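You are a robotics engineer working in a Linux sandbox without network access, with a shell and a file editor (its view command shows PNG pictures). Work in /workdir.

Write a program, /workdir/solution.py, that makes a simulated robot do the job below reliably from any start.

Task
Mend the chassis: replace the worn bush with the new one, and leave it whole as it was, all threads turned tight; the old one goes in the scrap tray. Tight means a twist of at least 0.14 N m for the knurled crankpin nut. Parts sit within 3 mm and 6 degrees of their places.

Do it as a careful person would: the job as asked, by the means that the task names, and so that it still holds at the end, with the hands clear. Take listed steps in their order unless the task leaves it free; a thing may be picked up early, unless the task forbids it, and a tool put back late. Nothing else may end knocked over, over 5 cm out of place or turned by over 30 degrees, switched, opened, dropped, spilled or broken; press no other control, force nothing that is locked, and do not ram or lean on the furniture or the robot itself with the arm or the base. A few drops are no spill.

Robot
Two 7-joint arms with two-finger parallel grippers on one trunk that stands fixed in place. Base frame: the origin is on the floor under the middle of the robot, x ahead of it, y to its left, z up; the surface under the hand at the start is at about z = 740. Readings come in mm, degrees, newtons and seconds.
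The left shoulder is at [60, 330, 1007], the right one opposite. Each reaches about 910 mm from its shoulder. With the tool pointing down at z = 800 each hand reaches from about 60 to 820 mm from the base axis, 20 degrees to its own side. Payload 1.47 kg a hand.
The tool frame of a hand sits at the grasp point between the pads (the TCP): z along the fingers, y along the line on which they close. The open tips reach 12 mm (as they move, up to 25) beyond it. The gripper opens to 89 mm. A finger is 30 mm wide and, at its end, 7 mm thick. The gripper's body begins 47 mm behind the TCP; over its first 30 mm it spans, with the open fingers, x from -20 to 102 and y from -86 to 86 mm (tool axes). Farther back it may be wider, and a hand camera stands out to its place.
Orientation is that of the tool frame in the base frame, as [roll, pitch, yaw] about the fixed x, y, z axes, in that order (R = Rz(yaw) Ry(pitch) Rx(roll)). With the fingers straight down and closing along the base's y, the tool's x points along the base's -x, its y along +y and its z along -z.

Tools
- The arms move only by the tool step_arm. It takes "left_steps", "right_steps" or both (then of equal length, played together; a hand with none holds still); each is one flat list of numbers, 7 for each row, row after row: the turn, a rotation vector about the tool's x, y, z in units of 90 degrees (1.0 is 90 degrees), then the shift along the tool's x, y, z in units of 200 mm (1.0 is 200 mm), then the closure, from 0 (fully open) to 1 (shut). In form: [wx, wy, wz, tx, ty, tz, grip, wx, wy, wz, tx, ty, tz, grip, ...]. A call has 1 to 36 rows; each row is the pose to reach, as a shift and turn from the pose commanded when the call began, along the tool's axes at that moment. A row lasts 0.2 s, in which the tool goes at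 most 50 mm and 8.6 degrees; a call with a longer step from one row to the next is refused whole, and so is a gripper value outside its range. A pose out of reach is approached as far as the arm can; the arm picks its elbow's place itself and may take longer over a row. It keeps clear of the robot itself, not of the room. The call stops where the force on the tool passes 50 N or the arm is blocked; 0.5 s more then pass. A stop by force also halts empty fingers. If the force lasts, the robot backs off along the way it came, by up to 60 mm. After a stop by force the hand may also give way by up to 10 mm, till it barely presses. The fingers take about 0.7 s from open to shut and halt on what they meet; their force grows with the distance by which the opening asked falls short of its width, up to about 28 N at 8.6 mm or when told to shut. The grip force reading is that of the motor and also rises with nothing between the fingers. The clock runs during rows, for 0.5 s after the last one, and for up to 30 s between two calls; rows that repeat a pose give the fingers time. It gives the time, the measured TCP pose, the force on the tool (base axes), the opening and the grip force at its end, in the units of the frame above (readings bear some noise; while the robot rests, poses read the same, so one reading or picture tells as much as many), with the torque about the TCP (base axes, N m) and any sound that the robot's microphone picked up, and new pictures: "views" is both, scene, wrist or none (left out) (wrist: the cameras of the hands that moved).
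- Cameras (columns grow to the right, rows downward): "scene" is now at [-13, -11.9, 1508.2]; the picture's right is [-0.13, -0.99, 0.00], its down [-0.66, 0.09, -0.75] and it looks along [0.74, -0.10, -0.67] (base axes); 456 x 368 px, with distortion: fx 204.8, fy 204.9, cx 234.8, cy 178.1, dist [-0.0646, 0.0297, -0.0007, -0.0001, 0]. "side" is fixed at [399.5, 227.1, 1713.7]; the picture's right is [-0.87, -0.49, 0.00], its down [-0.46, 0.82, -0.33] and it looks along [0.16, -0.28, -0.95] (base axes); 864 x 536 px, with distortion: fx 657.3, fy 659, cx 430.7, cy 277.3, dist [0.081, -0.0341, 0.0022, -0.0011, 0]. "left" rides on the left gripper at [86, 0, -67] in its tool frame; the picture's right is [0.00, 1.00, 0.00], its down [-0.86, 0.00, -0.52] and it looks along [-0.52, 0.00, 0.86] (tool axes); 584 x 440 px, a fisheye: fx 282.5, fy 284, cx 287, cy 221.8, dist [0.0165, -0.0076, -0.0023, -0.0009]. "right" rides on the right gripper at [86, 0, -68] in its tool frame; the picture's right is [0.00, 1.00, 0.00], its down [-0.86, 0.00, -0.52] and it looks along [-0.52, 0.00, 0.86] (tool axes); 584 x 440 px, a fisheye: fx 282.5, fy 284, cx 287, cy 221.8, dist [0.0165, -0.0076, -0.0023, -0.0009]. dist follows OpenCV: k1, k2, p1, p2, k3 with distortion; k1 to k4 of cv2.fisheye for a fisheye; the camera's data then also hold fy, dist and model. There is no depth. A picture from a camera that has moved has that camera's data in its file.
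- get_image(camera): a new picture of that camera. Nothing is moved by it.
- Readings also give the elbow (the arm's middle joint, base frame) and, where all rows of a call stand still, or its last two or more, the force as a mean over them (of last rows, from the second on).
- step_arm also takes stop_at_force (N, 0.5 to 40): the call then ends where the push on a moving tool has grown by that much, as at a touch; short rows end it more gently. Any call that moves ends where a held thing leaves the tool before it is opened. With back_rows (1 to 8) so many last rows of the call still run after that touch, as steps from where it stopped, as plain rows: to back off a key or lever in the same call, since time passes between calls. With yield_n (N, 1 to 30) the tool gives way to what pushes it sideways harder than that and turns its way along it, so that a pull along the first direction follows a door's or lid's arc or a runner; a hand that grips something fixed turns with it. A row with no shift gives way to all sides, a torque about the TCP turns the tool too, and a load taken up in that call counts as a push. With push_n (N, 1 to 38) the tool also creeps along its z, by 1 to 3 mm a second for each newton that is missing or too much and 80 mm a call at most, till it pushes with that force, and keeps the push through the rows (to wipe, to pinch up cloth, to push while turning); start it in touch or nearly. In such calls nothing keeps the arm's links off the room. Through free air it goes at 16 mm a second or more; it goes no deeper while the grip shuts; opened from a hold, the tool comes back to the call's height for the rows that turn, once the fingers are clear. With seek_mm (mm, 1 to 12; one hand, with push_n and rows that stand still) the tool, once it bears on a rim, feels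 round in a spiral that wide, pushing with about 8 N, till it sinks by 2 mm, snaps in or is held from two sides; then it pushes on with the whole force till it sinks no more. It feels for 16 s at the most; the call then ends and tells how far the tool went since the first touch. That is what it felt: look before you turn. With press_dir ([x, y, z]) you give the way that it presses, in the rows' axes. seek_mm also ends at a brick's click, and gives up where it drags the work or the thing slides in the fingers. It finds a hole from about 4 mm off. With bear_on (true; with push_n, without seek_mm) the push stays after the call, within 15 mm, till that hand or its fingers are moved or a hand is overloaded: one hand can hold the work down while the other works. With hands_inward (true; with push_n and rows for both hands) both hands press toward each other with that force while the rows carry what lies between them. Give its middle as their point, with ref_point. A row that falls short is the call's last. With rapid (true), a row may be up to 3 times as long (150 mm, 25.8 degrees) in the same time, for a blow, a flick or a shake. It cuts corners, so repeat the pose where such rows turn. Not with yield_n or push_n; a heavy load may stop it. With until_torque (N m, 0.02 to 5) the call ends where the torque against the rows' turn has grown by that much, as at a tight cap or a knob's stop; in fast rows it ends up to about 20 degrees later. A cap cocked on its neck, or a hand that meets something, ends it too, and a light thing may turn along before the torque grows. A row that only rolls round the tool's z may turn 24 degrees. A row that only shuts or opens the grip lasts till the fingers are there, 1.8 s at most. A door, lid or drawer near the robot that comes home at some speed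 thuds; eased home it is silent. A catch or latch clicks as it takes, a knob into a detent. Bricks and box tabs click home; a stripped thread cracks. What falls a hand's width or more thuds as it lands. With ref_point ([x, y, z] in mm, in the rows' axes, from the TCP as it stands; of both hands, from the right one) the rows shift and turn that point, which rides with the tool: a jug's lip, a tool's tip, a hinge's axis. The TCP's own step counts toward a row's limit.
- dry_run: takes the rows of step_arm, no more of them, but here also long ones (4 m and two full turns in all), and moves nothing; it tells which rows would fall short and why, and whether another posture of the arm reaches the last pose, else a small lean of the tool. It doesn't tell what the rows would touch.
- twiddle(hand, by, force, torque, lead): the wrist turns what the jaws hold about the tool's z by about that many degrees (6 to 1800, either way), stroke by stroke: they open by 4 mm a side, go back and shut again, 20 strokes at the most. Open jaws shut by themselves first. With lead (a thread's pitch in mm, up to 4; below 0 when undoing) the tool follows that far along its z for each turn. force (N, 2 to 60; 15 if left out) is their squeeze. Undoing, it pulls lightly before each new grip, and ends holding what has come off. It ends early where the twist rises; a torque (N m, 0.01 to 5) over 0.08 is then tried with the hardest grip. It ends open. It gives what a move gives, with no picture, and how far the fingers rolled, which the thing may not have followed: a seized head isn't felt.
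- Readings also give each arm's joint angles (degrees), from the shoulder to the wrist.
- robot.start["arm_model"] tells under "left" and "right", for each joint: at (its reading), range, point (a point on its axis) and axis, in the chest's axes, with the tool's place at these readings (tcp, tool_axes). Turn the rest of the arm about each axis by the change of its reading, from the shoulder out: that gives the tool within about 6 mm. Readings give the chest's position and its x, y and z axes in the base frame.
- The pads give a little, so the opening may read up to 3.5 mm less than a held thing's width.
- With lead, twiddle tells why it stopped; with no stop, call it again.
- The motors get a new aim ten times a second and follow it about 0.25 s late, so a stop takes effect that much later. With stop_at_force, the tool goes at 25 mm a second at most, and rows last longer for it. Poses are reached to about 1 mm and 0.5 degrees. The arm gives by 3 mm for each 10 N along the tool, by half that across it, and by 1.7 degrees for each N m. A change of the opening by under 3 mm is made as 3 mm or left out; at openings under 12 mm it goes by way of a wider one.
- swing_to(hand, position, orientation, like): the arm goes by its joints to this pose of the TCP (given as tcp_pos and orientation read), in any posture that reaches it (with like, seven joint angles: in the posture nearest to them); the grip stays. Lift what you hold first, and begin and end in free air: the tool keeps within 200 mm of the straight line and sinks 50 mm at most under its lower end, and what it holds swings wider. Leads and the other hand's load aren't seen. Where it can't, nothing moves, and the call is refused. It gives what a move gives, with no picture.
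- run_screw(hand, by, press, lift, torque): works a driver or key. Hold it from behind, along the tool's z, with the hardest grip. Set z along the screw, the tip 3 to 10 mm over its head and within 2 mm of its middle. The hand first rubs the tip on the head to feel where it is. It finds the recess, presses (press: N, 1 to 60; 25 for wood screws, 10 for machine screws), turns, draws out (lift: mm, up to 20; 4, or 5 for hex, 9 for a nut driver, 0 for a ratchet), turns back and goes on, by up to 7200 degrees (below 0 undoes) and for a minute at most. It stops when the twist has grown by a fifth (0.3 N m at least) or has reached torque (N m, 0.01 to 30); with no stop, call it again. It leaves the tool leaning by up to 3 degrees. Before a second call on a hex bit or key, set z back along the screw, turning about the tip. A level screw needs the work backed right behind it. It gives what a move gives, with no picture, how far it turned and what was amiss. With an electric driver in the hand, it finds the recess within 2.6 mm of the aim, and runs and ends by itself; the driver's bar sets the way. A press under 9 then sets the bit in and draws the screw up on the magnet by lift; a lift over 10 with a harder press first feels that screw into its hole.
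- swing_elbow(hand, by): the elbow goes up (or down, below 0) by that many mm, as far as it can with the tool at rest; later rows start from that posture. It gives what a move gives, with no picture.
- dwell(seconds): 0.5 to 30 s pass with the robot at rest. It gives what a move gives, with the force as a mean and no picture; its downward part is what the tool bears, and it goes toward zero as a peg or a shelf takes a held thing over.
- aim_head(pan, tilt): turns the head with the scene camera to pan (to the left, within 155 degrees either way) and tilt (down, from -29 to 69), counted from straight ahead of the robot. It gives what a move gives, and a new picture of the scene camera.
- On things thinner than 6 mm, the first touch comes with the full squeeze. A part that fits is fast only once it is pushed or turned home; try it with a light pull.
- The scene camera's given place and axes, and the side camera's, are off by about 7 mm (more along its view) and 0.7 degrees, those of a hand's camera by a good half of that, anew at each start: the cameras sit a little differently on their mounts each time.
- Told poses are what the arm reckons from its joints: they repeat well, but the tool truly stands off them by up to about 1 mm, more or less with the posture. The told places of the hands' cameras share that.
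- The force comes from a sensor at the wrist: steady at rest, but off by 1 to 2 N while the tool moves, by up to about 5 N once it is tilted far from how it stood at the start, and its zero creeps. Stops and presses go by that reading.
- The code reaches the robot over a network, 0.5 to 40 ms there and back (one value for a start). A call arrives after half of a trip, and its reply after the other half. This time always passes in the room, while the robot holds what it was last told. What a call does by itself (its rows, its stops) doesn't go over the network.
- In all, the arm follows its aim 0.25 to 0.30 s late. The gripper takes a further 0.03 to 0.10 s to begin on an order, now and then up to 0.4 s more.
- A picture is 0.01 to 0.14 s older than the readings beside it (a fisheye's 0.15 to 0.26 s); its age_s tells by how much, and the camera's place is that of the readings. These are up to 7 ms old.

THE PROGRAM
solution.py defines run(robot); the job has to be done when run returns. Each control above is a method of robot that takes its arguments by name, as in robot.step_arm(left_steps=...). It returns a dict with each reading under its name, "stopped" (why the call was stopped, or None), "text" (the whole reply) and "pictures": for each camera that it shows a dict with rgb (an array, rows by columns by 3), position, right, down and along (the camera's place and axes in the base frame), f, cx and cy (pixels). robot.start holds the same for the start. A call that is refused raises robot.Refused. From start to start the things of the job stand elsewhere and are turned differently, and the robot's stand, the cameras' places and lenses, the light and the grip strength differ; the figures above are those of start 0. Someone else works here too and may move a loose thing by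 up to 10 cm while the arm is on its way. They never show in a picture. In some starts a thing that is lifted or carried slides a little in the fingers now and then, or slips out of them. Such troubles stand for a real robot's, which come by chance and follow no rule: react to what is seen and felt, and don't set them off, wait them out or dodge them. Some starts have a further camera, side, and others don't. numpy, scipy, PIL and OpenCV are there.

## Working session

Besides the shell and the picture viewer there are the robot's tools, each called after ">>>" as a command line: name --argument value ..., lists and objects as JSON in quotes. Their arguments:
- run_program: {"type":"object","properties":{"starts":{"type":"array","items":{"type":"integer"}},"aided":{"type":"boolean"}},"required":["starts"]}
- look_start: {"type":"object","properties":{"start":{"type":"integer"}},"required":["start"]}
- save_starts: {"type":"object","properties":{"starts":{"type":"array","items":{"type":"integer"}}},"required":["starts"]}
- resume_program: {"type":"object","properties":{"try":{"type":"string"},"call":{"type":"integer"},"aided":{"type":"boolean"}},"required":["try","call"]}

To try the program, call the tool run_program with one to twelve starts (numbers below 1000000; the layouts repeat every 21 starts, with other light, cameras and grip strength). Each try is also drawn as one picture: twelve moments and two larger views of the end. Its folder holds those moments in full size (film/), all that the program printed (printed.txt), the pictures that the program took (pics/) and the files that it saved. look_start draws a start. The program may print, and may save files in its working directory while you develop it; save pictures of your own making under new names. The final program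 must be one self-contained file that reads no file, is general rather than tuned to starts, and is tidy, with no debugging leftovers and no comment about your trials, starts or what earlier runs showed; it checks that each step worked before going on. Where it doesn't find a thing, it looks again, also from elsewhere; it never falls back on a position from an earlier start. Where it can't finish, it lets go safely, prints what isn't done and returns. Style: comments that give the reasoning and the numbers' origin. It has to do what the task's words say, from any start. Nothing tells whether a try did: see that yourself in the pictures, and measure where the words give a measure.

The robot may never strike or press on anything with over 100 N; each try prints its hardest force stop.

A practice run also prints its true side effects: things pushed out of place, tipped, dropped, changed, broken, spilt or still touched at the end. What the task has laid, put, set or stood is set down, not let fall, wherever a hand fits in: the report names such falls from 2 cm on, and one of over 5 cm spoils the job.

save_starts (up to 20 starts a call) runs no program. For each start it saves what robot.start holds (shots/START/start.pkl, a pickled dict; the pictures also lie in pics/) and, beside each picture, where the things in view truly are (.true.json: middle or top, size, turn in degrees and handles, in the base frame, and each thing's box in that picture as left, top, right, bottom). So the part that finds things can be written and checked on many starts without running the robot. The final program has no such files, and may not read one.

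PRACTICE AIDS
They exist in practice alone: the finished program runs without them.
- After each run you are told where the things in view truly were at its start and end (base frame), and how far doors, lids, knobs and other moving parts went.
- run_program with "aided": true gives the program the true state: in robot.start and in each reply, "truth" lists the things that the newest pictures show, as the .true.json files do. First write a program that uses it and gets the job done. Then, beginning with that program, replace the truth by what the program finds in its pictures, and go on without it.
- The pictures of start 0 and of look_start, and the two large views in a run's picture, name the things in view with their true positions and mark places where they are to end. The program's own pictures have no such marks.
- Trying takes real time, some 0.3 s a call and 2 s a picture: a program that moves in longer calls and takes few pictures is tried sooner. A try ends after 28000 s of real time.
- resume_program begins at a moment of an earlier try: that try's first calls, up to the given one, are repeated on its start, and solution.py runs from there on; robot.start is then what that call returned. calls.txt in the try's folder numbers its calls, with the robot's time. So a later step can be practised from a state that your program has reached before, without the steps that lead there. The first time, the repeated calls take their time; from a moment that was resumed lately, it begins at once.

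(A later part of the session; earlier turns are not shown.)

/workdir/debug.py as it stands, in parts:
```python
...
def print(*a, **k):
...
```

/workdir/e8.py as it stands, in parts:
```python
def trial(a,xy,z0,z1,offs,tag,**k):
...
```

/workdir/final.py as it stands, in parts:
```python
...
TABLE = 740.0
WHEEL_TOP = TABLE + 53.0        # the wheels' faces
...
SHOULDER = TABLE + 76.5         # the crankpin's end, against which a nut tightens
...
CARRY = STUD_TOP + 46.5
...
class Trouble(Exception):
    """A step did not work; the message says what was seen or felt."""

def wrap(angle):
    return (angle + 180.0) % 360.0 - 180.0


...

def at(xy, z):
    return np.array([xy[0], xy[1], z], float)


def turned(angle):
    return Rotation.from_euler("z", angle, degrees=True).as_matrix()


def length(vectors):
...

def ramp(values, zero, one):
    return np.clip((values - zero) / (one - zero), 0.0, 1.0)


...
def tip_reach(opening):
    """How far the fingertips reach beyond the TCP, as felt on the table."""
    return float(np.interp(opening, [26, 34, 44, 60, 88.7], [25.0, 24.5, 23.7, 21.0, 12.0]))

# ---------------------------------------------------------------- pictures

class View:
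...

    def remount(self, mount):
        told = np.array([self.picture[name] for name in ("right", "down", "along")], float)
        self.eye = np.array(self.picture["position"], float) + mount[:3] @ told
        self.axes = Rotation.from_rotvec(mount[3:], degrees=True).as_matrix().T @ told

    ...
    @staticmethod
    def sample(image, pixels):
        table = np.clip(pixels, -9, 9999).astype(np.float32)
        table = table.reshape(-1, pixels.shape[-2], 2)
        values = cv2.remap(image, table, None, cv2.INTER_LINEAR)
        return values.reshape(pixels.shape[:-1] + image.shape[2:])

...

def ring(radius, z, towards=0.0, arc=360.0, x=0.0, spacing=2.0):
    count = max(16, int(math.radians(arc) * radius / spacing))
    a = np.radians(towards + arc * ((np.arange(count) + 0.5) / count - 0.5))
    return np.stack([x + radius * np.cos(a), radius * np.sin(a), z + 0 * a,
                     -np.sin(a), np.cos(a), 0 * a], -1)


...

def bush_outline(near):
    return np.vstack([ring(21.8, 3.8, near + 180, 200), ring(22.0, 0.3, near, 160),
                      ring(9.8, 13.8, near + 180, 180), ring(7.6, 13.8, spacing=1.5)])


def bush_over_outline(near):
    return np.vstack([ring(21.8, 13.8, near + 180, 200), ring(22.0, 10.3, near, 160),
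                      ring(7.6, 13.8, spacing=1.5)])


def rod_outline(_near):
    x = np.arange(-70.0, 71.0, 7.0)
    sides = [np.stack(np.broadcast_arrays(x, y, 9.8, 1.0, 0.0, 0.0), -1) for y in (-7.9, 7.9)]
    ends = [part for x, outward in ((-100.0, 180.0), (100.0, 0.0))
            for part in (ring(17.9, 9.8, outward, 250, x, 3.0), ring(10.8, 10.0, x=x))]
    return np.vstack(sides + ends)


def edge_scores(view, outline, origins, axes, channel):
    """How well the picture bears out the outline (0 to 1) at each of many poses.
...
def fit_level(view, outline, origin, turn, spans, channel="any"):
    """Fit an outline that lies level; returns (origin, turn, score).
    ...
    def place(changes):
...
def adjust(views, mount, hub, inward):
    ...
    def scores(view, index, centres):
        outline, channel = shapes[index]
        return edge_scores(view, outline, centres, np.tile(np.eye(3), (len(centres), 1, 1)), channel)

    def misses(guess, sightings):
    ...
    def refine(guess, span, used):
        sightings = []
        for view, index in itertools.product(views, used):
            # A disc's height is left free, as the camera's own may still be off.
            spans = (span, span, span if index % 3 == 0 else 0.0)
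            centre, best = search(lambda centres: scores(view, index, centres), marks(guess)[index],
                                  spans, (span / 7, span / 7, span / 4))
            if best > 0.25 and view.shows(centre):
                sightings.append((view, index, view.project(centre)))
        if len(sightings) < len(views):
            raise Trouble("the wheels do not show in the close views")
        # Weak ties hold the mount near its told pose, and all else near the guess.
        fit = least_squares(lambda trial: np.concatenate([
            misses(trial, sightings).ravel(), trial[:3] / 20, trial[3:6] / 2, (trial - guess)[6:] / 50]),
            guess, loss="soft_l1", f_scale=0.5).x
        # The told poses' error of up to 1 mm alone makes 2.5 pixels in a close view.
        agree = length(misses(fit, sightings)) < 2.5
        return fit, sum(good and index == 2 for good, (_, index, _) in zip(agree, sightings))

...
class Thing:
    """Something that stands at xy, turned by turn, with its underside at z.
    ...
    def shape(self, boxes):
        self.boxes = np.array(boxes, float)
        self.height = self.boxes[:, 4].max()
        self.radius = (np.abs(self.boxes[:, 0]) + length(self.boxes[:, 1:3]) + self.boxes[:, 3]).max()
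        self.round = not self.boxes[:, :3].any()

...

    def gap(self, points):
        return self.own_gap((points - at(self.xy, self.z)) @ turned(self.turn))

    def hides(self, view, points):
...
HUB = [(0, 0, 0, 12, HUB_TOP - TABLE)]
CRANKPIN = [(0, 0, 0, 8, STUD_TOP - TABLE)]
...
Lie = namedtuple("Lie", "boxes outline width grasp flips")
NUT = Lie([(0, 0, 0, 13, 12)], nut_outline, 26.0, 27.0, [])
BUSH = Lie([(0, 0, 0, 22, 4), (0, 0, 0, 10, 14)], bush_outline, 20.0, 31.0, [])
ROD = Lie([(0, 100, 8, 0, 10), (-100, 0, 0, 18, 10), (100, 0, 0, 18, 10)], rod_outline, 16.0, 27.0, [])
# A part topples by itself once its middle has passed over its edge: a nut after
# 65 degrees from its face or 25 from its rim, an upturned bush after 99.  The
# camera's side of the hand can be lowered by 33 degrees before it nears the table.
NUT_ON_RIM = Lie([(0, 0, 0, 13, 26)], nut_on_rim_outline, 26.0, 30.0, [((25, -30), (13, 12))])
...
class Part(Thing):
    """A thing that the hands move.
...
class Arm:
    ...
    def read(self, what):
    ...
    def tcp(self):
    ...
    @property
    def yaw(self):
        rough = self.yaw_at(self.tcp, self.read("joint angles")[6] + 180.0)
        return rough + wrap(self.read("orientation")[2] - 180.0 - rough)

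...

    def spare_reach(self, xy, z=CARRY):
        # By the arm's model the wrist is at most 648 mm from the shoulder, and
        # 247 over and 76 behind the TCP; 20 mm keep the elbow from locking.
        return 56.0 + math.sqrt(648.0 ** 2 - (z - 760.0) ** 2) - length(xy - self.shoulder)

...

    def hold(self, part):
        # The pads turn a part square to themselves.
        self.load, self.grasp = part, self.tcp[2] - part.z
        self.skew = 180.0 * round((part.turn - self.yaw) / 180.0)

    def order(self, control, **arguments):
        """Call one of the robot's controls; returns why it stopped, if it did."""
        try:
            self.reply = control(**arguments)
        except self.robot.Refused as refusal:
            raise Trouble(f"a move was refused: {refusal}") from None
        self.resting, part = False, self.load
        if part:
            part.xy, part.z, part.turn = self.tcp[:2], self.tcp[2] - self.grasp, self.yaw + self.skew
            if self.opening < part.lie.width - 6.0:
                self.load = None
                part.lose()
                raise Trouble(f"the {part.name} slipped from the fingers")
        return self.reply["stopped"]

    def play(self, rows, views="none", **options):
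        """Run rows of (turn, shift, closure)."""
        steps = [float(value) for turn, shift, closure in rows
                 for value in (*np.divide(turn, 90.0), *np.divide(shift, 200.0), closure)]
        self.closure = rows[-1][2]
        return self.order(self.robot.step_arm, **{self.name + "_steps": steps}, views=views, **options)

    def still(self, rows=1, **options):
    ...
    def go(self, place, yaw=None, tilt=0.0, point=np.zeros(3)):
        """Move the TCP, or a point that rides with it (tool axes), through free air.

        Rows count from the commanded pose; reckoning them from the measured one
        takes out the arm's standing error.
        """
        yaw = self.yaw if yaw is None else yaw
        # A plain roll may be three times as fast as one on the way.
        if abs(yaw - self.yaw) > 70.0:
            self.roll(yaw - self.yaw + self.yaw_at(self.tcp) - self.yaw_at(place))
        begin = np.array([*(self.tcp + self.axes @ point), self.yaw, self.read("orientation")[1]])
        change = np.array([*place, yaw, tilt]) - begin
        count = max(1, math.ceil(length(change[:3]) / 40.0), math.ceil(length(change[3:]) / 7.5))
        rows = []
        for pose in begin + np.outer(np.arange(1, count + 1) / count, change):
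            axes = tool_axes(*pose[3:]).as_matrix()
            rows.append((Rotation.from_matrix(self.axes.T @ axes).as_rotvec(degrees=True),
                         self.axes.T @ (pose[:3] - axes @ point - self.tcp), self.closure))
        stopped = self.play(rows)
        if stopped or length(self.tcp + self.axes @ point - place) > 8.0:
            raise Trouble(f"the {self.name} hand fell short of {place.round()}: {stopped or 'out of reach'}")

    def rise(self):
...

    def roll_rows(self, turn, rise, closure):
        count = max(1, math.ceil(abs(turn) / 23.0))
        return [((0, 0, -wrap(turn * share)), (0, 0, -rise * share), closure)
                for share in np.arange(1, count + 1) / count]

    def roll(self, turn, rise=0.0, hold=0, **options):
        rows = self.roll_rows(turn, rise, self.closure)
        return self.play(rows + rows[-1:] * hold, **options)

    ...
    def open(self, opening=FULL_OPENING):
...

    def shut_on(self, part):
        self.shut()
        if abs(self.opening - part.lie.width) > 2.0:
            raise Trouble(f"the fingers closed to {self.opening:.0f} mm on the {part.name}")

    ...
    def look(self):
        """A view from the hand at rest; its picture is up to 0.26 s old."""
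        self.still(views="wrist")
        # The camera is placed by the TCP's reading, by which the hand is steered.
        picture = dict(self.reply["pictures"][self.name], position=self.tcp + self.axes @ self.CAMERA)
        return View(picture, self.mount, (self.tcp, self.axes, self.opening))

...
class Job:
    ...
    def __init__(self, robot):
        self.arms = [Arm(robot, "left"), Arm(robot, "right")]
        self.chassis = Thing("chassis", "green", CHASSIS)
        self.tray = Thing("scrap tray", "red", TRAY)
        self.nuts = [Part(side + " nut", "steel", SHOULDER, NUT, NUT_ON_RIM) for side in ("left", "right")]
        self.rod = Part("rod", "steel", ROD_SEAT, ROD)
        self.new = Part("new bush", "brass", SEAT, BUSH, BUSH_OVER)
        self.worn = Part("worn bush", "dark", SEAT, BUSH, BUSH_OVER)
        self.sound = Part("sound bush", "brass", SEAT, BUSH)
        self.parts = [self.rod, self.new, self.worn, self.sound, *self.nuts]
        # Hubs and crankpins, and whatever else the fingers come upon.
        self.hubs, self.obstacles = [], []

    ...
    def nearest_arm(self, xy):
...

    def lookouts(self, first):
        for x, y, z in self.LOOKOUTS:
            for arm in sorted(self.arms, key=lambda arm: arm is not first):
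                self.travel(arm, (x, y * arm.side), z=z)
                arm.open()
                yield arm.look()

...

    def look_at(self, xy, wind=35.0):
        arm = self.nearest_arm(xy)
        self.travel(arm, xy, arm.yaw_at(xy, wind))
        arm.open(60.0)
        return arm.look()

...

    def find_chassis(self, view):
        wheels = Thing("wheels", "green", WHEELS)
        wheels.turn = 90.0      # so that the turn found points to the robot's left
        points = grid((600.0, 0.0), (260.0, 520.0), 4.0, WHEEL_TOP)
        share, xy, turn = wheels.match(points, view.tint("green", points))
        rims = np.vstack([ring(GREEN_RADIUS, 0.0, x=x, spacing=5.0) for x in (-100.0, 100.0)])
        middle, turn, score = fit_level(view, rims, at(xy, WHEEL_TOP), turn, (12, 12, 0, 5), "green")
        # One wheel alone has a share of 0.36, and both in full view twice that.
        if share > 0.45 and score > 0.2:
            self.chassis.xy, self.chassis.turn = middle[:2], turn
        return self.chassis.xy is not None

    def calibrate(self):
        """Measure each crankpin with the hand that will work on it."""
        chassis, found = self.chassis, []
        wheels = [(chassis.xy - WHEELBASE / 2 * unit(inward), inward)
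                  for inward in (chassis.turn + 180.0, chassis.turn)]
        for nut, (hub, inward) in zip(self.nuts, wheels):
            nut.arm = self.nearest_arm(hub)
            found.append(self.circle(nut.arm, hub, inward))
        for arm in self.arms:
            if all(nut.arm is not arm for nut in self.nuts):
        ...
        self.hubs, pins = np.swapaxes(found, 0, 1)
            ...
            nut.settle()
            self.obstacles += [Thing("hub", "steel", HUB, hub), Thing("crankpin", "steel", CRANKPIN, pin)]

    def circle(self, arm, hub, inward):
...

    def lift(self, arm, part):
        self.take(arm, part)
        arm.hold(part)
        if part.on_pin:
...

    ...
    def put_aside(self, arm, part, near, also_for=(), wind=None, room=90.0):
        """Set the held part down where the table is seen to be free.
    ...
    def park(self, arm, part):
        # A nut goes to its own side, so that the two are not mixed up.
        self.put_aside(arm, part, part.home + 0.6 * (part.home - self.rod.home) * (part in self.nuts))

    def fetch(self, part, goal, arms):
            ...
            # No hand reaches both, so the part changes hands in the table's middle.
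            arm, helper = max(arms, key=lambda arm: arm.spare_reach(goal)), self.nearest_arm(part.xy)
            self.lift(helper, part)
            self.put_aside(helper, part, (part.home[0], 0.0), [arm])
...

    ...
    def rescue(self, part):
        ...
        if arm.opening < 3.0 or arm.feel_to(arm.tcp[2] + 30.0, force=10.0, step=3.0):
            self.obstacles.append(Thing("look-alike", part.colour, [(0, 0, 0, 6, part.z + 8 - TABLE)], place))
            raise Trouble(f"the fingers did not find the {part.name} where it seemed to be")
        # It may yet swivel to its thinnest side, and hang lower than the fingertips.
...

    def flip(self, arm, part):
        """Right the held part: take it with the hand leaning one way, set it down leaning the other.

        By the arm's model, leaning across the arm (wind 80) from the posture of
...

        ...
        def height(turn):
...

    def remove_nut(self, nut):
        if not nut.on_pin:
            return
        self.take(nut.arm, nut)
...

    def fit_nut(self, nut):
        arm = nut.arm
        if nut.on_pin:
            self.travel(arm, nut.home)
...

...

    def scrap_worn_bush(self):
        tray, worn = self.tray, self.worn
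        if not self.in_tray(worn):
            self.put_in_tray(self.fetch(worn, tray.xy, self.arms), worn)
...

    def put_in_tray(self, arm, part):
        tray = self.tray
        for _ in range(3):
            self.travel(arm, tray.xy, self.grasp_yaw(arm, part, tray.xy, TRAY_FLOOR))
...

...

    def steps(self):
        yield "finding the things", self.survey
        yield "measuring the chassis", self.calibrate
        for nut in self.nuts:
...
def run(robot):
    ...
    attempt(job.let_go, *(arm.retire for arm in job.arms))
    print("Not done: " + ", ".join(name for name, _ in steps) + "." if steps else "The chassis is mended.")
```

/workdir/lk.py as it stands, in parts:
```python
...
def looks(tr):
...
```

```bash
cd /workdir && python - <<'E'
import re
def sub(f,a,b):
    p='src/'+f; s=open(p).read(); assert s.count(a)==1,(f,a,s.count(a)); open(p,'w').write(s.replace(a,b))
# ---- a_head
sub('a_head.py','''def wrap(angle):
''','''def wrap(angle):
    """The same direction, between -180 and 180."""
''')
sub('a_head.py','''def turned(angle):
''','''def turned(angle):
    """The matrix of a turn about the vertical."""
''')
sub('a_head.py','''def at(xy, z):
''','''def at(xy, z):
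    """The point at height z over xy."""
''')
sub('a_head.py','''def ramp(values, zero, one):
''','''def ramp(values, zero, one):
    """A soft threshold: 0 up to the value zero, and 1 from the value one on."""
''')
sub('a_head.py','''    """How far the fingertips reach beyond the TCP, as felt on the table."""''',
 '''    """How far the fingertips reach beyond the TCP: the task's 12 to 25, gauged by touch."""''')
sub('a_head.py','''[25.0, 24.5, 23.7, 21.0, 12.0]))

''','''[25.0, 24.5, 23.7, 21.0, 12.0]))


''') if open('src/a_head.py').read().endswith('\n\n') else None
# ---- b_view
sub('b_view.py','''        return edge_scores(view, outline, centres, np.tile(np.eye(3), (len(centres), 1, 1)), channel)
''','''        level = np.tile(np.eye(3), (len(centres), 1, 1))
        return edge_scores(view, outline, centres, level, channel)
''')
sub('b_view.py','''        # Weak ties hold the mount near its told pose, and all else near the guess.
        fit = least_squares(lambda trial: np.concatenate([
            misses(trial, sightings).ravel(), trial[:3] / 20, trial[3:6] / 2, (trial - guess)[6:] / 50]),
            guess, loss="soft_l1", f_scale=0.5).x
''','''
        def errors(trial):
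            # Weak ties hold the mount near its told pose, and all else near the guess.
            ties = [trial[:3] / 20, trial[3:6] / 2, (trial - guess)[6:] / 50]
            return np.concatenate([misses(trial, sightings).ravel(), *ties])
        fit = least_squares(errors, guess, loss="soft_l1", f_scale=0.5).x
''')
sub('b_view.py','''    def remount(self, mount):
''','''    def remount(self, mount):
        """Set the camera's true place and axes from the told ones."""
''')
sub('b_view.py','''    def sample(image, pixels):
''','''    def sample(image, pixels):
        """The image's values at an array of pixels, interpolated."""
''')
sub('b_view.py','''def ring(radius, z, towards=0.0, arc=360.0, x=0.0, spacing=2.0):
''','''def ring(radius, z, towards=0.0, arc=360.0, x=0.0, spacing=2.0):
    """A level circle about (x, 0, z), or the arc of it that faces a given way."""
''')
sub('b_view.py','''def bush_outline(near):
''','''def bush_outline(near):
    """The flange, which lies below, then the barrel's top and its bore."""
''')
sub('b_view.py','''def bush_over_outline(near):
''','''def bush_over_outline(near):
    """Upside down, the flange hides the barrel."""
''')
sub('b_view.py','''def rod_outline(_near):
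''','''def rod_outline(_near):
    """The upper edges of the shank and of both eyes."""
''')
# ---- c_things
sub('c_things.py','''        self.radius = (np.abs(self.boxes[:, 0]) + length(self.boxes[:, 1:3]) + self.boxes[:, 3]).max()
''','''        reaches = np.abs(self.boxes[:, 0]) + length(self.boxes[:, 1:3]) + self.boxes[:, 3]
        self.radius = reaches.max()
''')
sub('c_things.py','''ROD = Lie([(0, 100, 8, 0, 10), (-100, 0, 0, 18, 10), (100, 0, 0, 18, 10)], rod_outline, 16.0, 27.0, [])
''','''ROD = Lie([(0, 100, 8, 0, 10), (-100, 0, 0, 18, 10), (100, 0, 0, 18, 10)],
          rod_outline, 16.0, 27.0, [])
''')
sub('c_things.py','''    def gap(self, points):
''','''    def gap(self, points):
        """The same for points in the base frame; below 0 inside the thing."""
''')
# ---- d_arm
sub('d_arm.py','''            part.xy, part.z, part.turn = self.tcp[:2], self.tcp[2] - self.grasp, self.yaw + self.skew
            if self.opening''','''            part.xy, part.z = self.tcp[:2], self.tcp[2] - self.grasp
            part.turn = self.yaw + self.skew
            # The pads give by 3.5 mm at the most.
            if self.opening''')
sub('d_arm.py','''        return self.order(self.robot.step_arm, **{self.name + "_steps": steps}, views=views, **options)
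''','''        options[self.name + "_steps"] = steps
        return self.order(self.robot.step_arm, views=views, **options)
''')
sub('d_arm.py','''            raise Trouble(f"the {self.name} hand fell short of {place.round()}: {stopped or 'out of reach'}")
''','''            why = stopped or "out of reach"
            raise Trouble(f"the {self.name} hand fell short of {place.round()}: {why}")
''')
sub('d_arm.py','''        picture = dict(self.reply["pictures"][self.name], position=self.tcp + self.axes @ self.CAMERA)
''','''        eye = self.tcp + self.axes @ self.CAMERA
        picture = dict(self.reply["pictures"][self.name], position=eye)
''')
sub('d_arm.py','''        count = max(1, math.ceil(length(change[:3]) / 40.0)''','''        # A row may go 50 mm and 8.6 degrees; the rest is left for the point's own swing.
        count = max(1, math.ceil(length(change[:3]) / 40.0)''')
sub('d_arm.py','''    def roll_rows(self, turn, rise, closure):
''','''    def roll_rows(self, turn, rise, closure):
        """Rows that screw the hand anticlockwise and up; a roll may turn 24 degrees a row."""
''')
sub('d_arm.py','''    def roll(self, turn, rise=0.0, hold=0, **options):
''','''    def roll(self, turn, rise=0.0, hold=0, **options):
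        """Turn about the fingers' axis, and stay there for hold more rows."""
''')
sub('d_arm.py','''    def hold(self, part):
        # The pads turn a part square to themselves.
''','''    def hold(self, part):
        """Note that the part now moves with the hand; the pads turn it square to themselves."""
''')
sub('d_arm.py','''    def spare_reach(self, xy, z=CARRY):
''','''    def spare_reach(self, xy, z=CARRY):
        """How much farther out than xy the hand could go at height z."""
''')
sub('d_arm.py','''    def shut_on(self, part):
''','''    def shut_on(self, part):
        """Shut the fingers, and check by their opening that they have the part."""
''')
sub('d_arm.py','''    def yaw(self):
''','''    def yaw(self):
        # The last joint tells the whole turns, the orientation the exact angle.
''')
# ---- e_job
sub('e_job.py','''        self.nuts = [Part(side + " nut", "steel", SHOULDER, NUT, NUT_ON_RIM) for side in ("left", "right")]
''','''        self.nuts = [Part(name, "steel", SHOULDER, NUT, NUT_ON_RIM)
                     for name in ("left nut", "right nut")]
''')
sub('e_job.py','''        middle, turn, score = fit_level(view, rims, at(xy, WHEEL_TOP), turn, (12, 12, 0, 5), "green")
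''','''        spans = (12, 12, 0, 5)
        middle, turn, score = fit_level(view, rims, at(xy, WHEEL_TOP), turn, spans, "green")
''')
sub('e_job.py','''            self.obstacles += [Thing("hub", "steel", HUB, hub), Thing("crankpin", "steel", CRANKPIN, pin)]
''','''            self.obstacles.append(Thing("hub", "steel", HUB, hub))
            self.obstacles.append(Thing("crankpin", "steel", CRANKPIN, pin))
''')
sub('e_job.py','''        # A nut goes to its own side, so that the two are not mixed up.
        self.put_aside(arm, part, part.home + 0.6 * (part.home - self.rod.home) * (part in self.nuts))
''','''        """Set the part down near its home; a nut on its own side, lest the two be mixed up."""
        outward = 0.6 * (part.home - self.rod.home) if part in self.nuts else 0.0
        self.put_aside(arm, part, part.home + outward)
''')
sub('e_job.py','''            arm, helper = max(arms, key=lambda arm: arm.spare_reach(goal)), self.nearest_arm(part.xy)
''','''            arm = max(arms, key=lambda arm: arm.spare_reach(goal))
            helper = self.nearest_arm(part.xy)
''')
sub('e_job.py','''            self.obstacles.append(Thing("look-alike", part.colour, [(0, 0, 0, 6, part.z + 8 - TABLE)], place))
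''','''            # Whatever has the part's colour there is not to be mistaken for it again.
            spot = [(0, 0, 0, 6, part.z + 8 - TABLE)]
            self.obstacles.append(Thing("look-alike", part.colour, spot, place))
''')
sub('e_job.py','''        """Right the held part: take it with the hand leaning one way, set it down leaning the other.
''','''        """Right the held part: take it leaning one way, and set it down leaning the other.
''')
sub('e_job.py','''    print("Not done: " + ", ".join(name for name, _ in steps) + "." if steps else "The chassis is mended.")
''','''    if steps:
        print(f"Not done: {', '.join(name for name, _ in steps)}.")
    else:
        print("The chassis is mended.")
''')
sub('e_job.py','''    def lookouts(self, first):
''','''    def lookouts(self, first):
        """Views of the table from one place after another, this arm's before the other's."""
''')
sub('e_job.py','''    def look_at(self, xy, wind=35.0):
''','''    def look_at(self, xy, wind=35.0):
        """A view of xy from close above; wind sets the side from which the camera looks."""
''')
sub('e_job.py','''    def find_chassis(self, view):
''','''    def find_chassis(self, view):
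        """Look for the two green wheels anywhere within reach; True if they are found."""
''')
sub('e_job.py','''    def lift(self, arm, part):
''','''    def lift(self, arm, part):
        """Take the part off its pin or off the table, up to the carrying height."""
''')
sub('e_job.py','''    def remove_nut(self, nut):
''','''    def remove_nut(self, nut):
        """Undo the nut until it comes off, and set it aside."""
''')
sub('e_job.py','''    def fit_nut(self, nut):
''','''    def fit_nut(self, nut):
        """Put the nut on its stud, run it down and tighten it."""
''')
sub('e_job.py','''    def scrap_worn_bush(self):
''','''    def scrap_worn_bush(self):
        """Lay the worn bush in the tray, and see that it lies there."""
''')
sub('e_job.py','''    def put_in_tray(self, arm, part):
''','''    def put_in_tray(self, arm, part):
        """Lower the held part once the hand is seen to be over the tray's middle."""
''')
sub('e_job.py','''    def steps(self):
''','''    def steps(self):
        """The job's steps in their order, as (name, action)."""
''')
E
tail -c 200 src/a_head.py | cat -A | tail -3; head -3 src/b_view.py | cat -A; ./build.sh final; awk '{ if (length($0)>100) print FNR": "length($0)": "$0 }' final.py; grep -n -B3 "^# ------" final.py | head -40
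```

```text
    return float(np.interp(opening, [26, 34, 44, 60, 88.7], [25.0, 24.5, 23.7, 21.0, 12.0]))$
$
$
# ---------------------------------------------------------------- pictures$
$
class View:$
1369 final.py
90-    return float(np.interp(opening, [26, 34, 44, 60, 88.7], [25.0, 24.5, 23.7, 21.0, 12.0]))
91-
92-
93:# ---------------------------------------------------------------- pictures
--
198-            "green": ramp(red, -0.07, -0.15)}[colour]
199-
200-
201:# ---------------------------------------------------------------- outlines
--
369-
370-
371-
372:# ---------------------------------------------------------------- things
--
504-        return max(scores)
505-
506-
507:# ---------------------------------------------------------------- arms
--
741-        self.resting = True
742-
743-
744:# ---------------------------------------------------------------- the job
```

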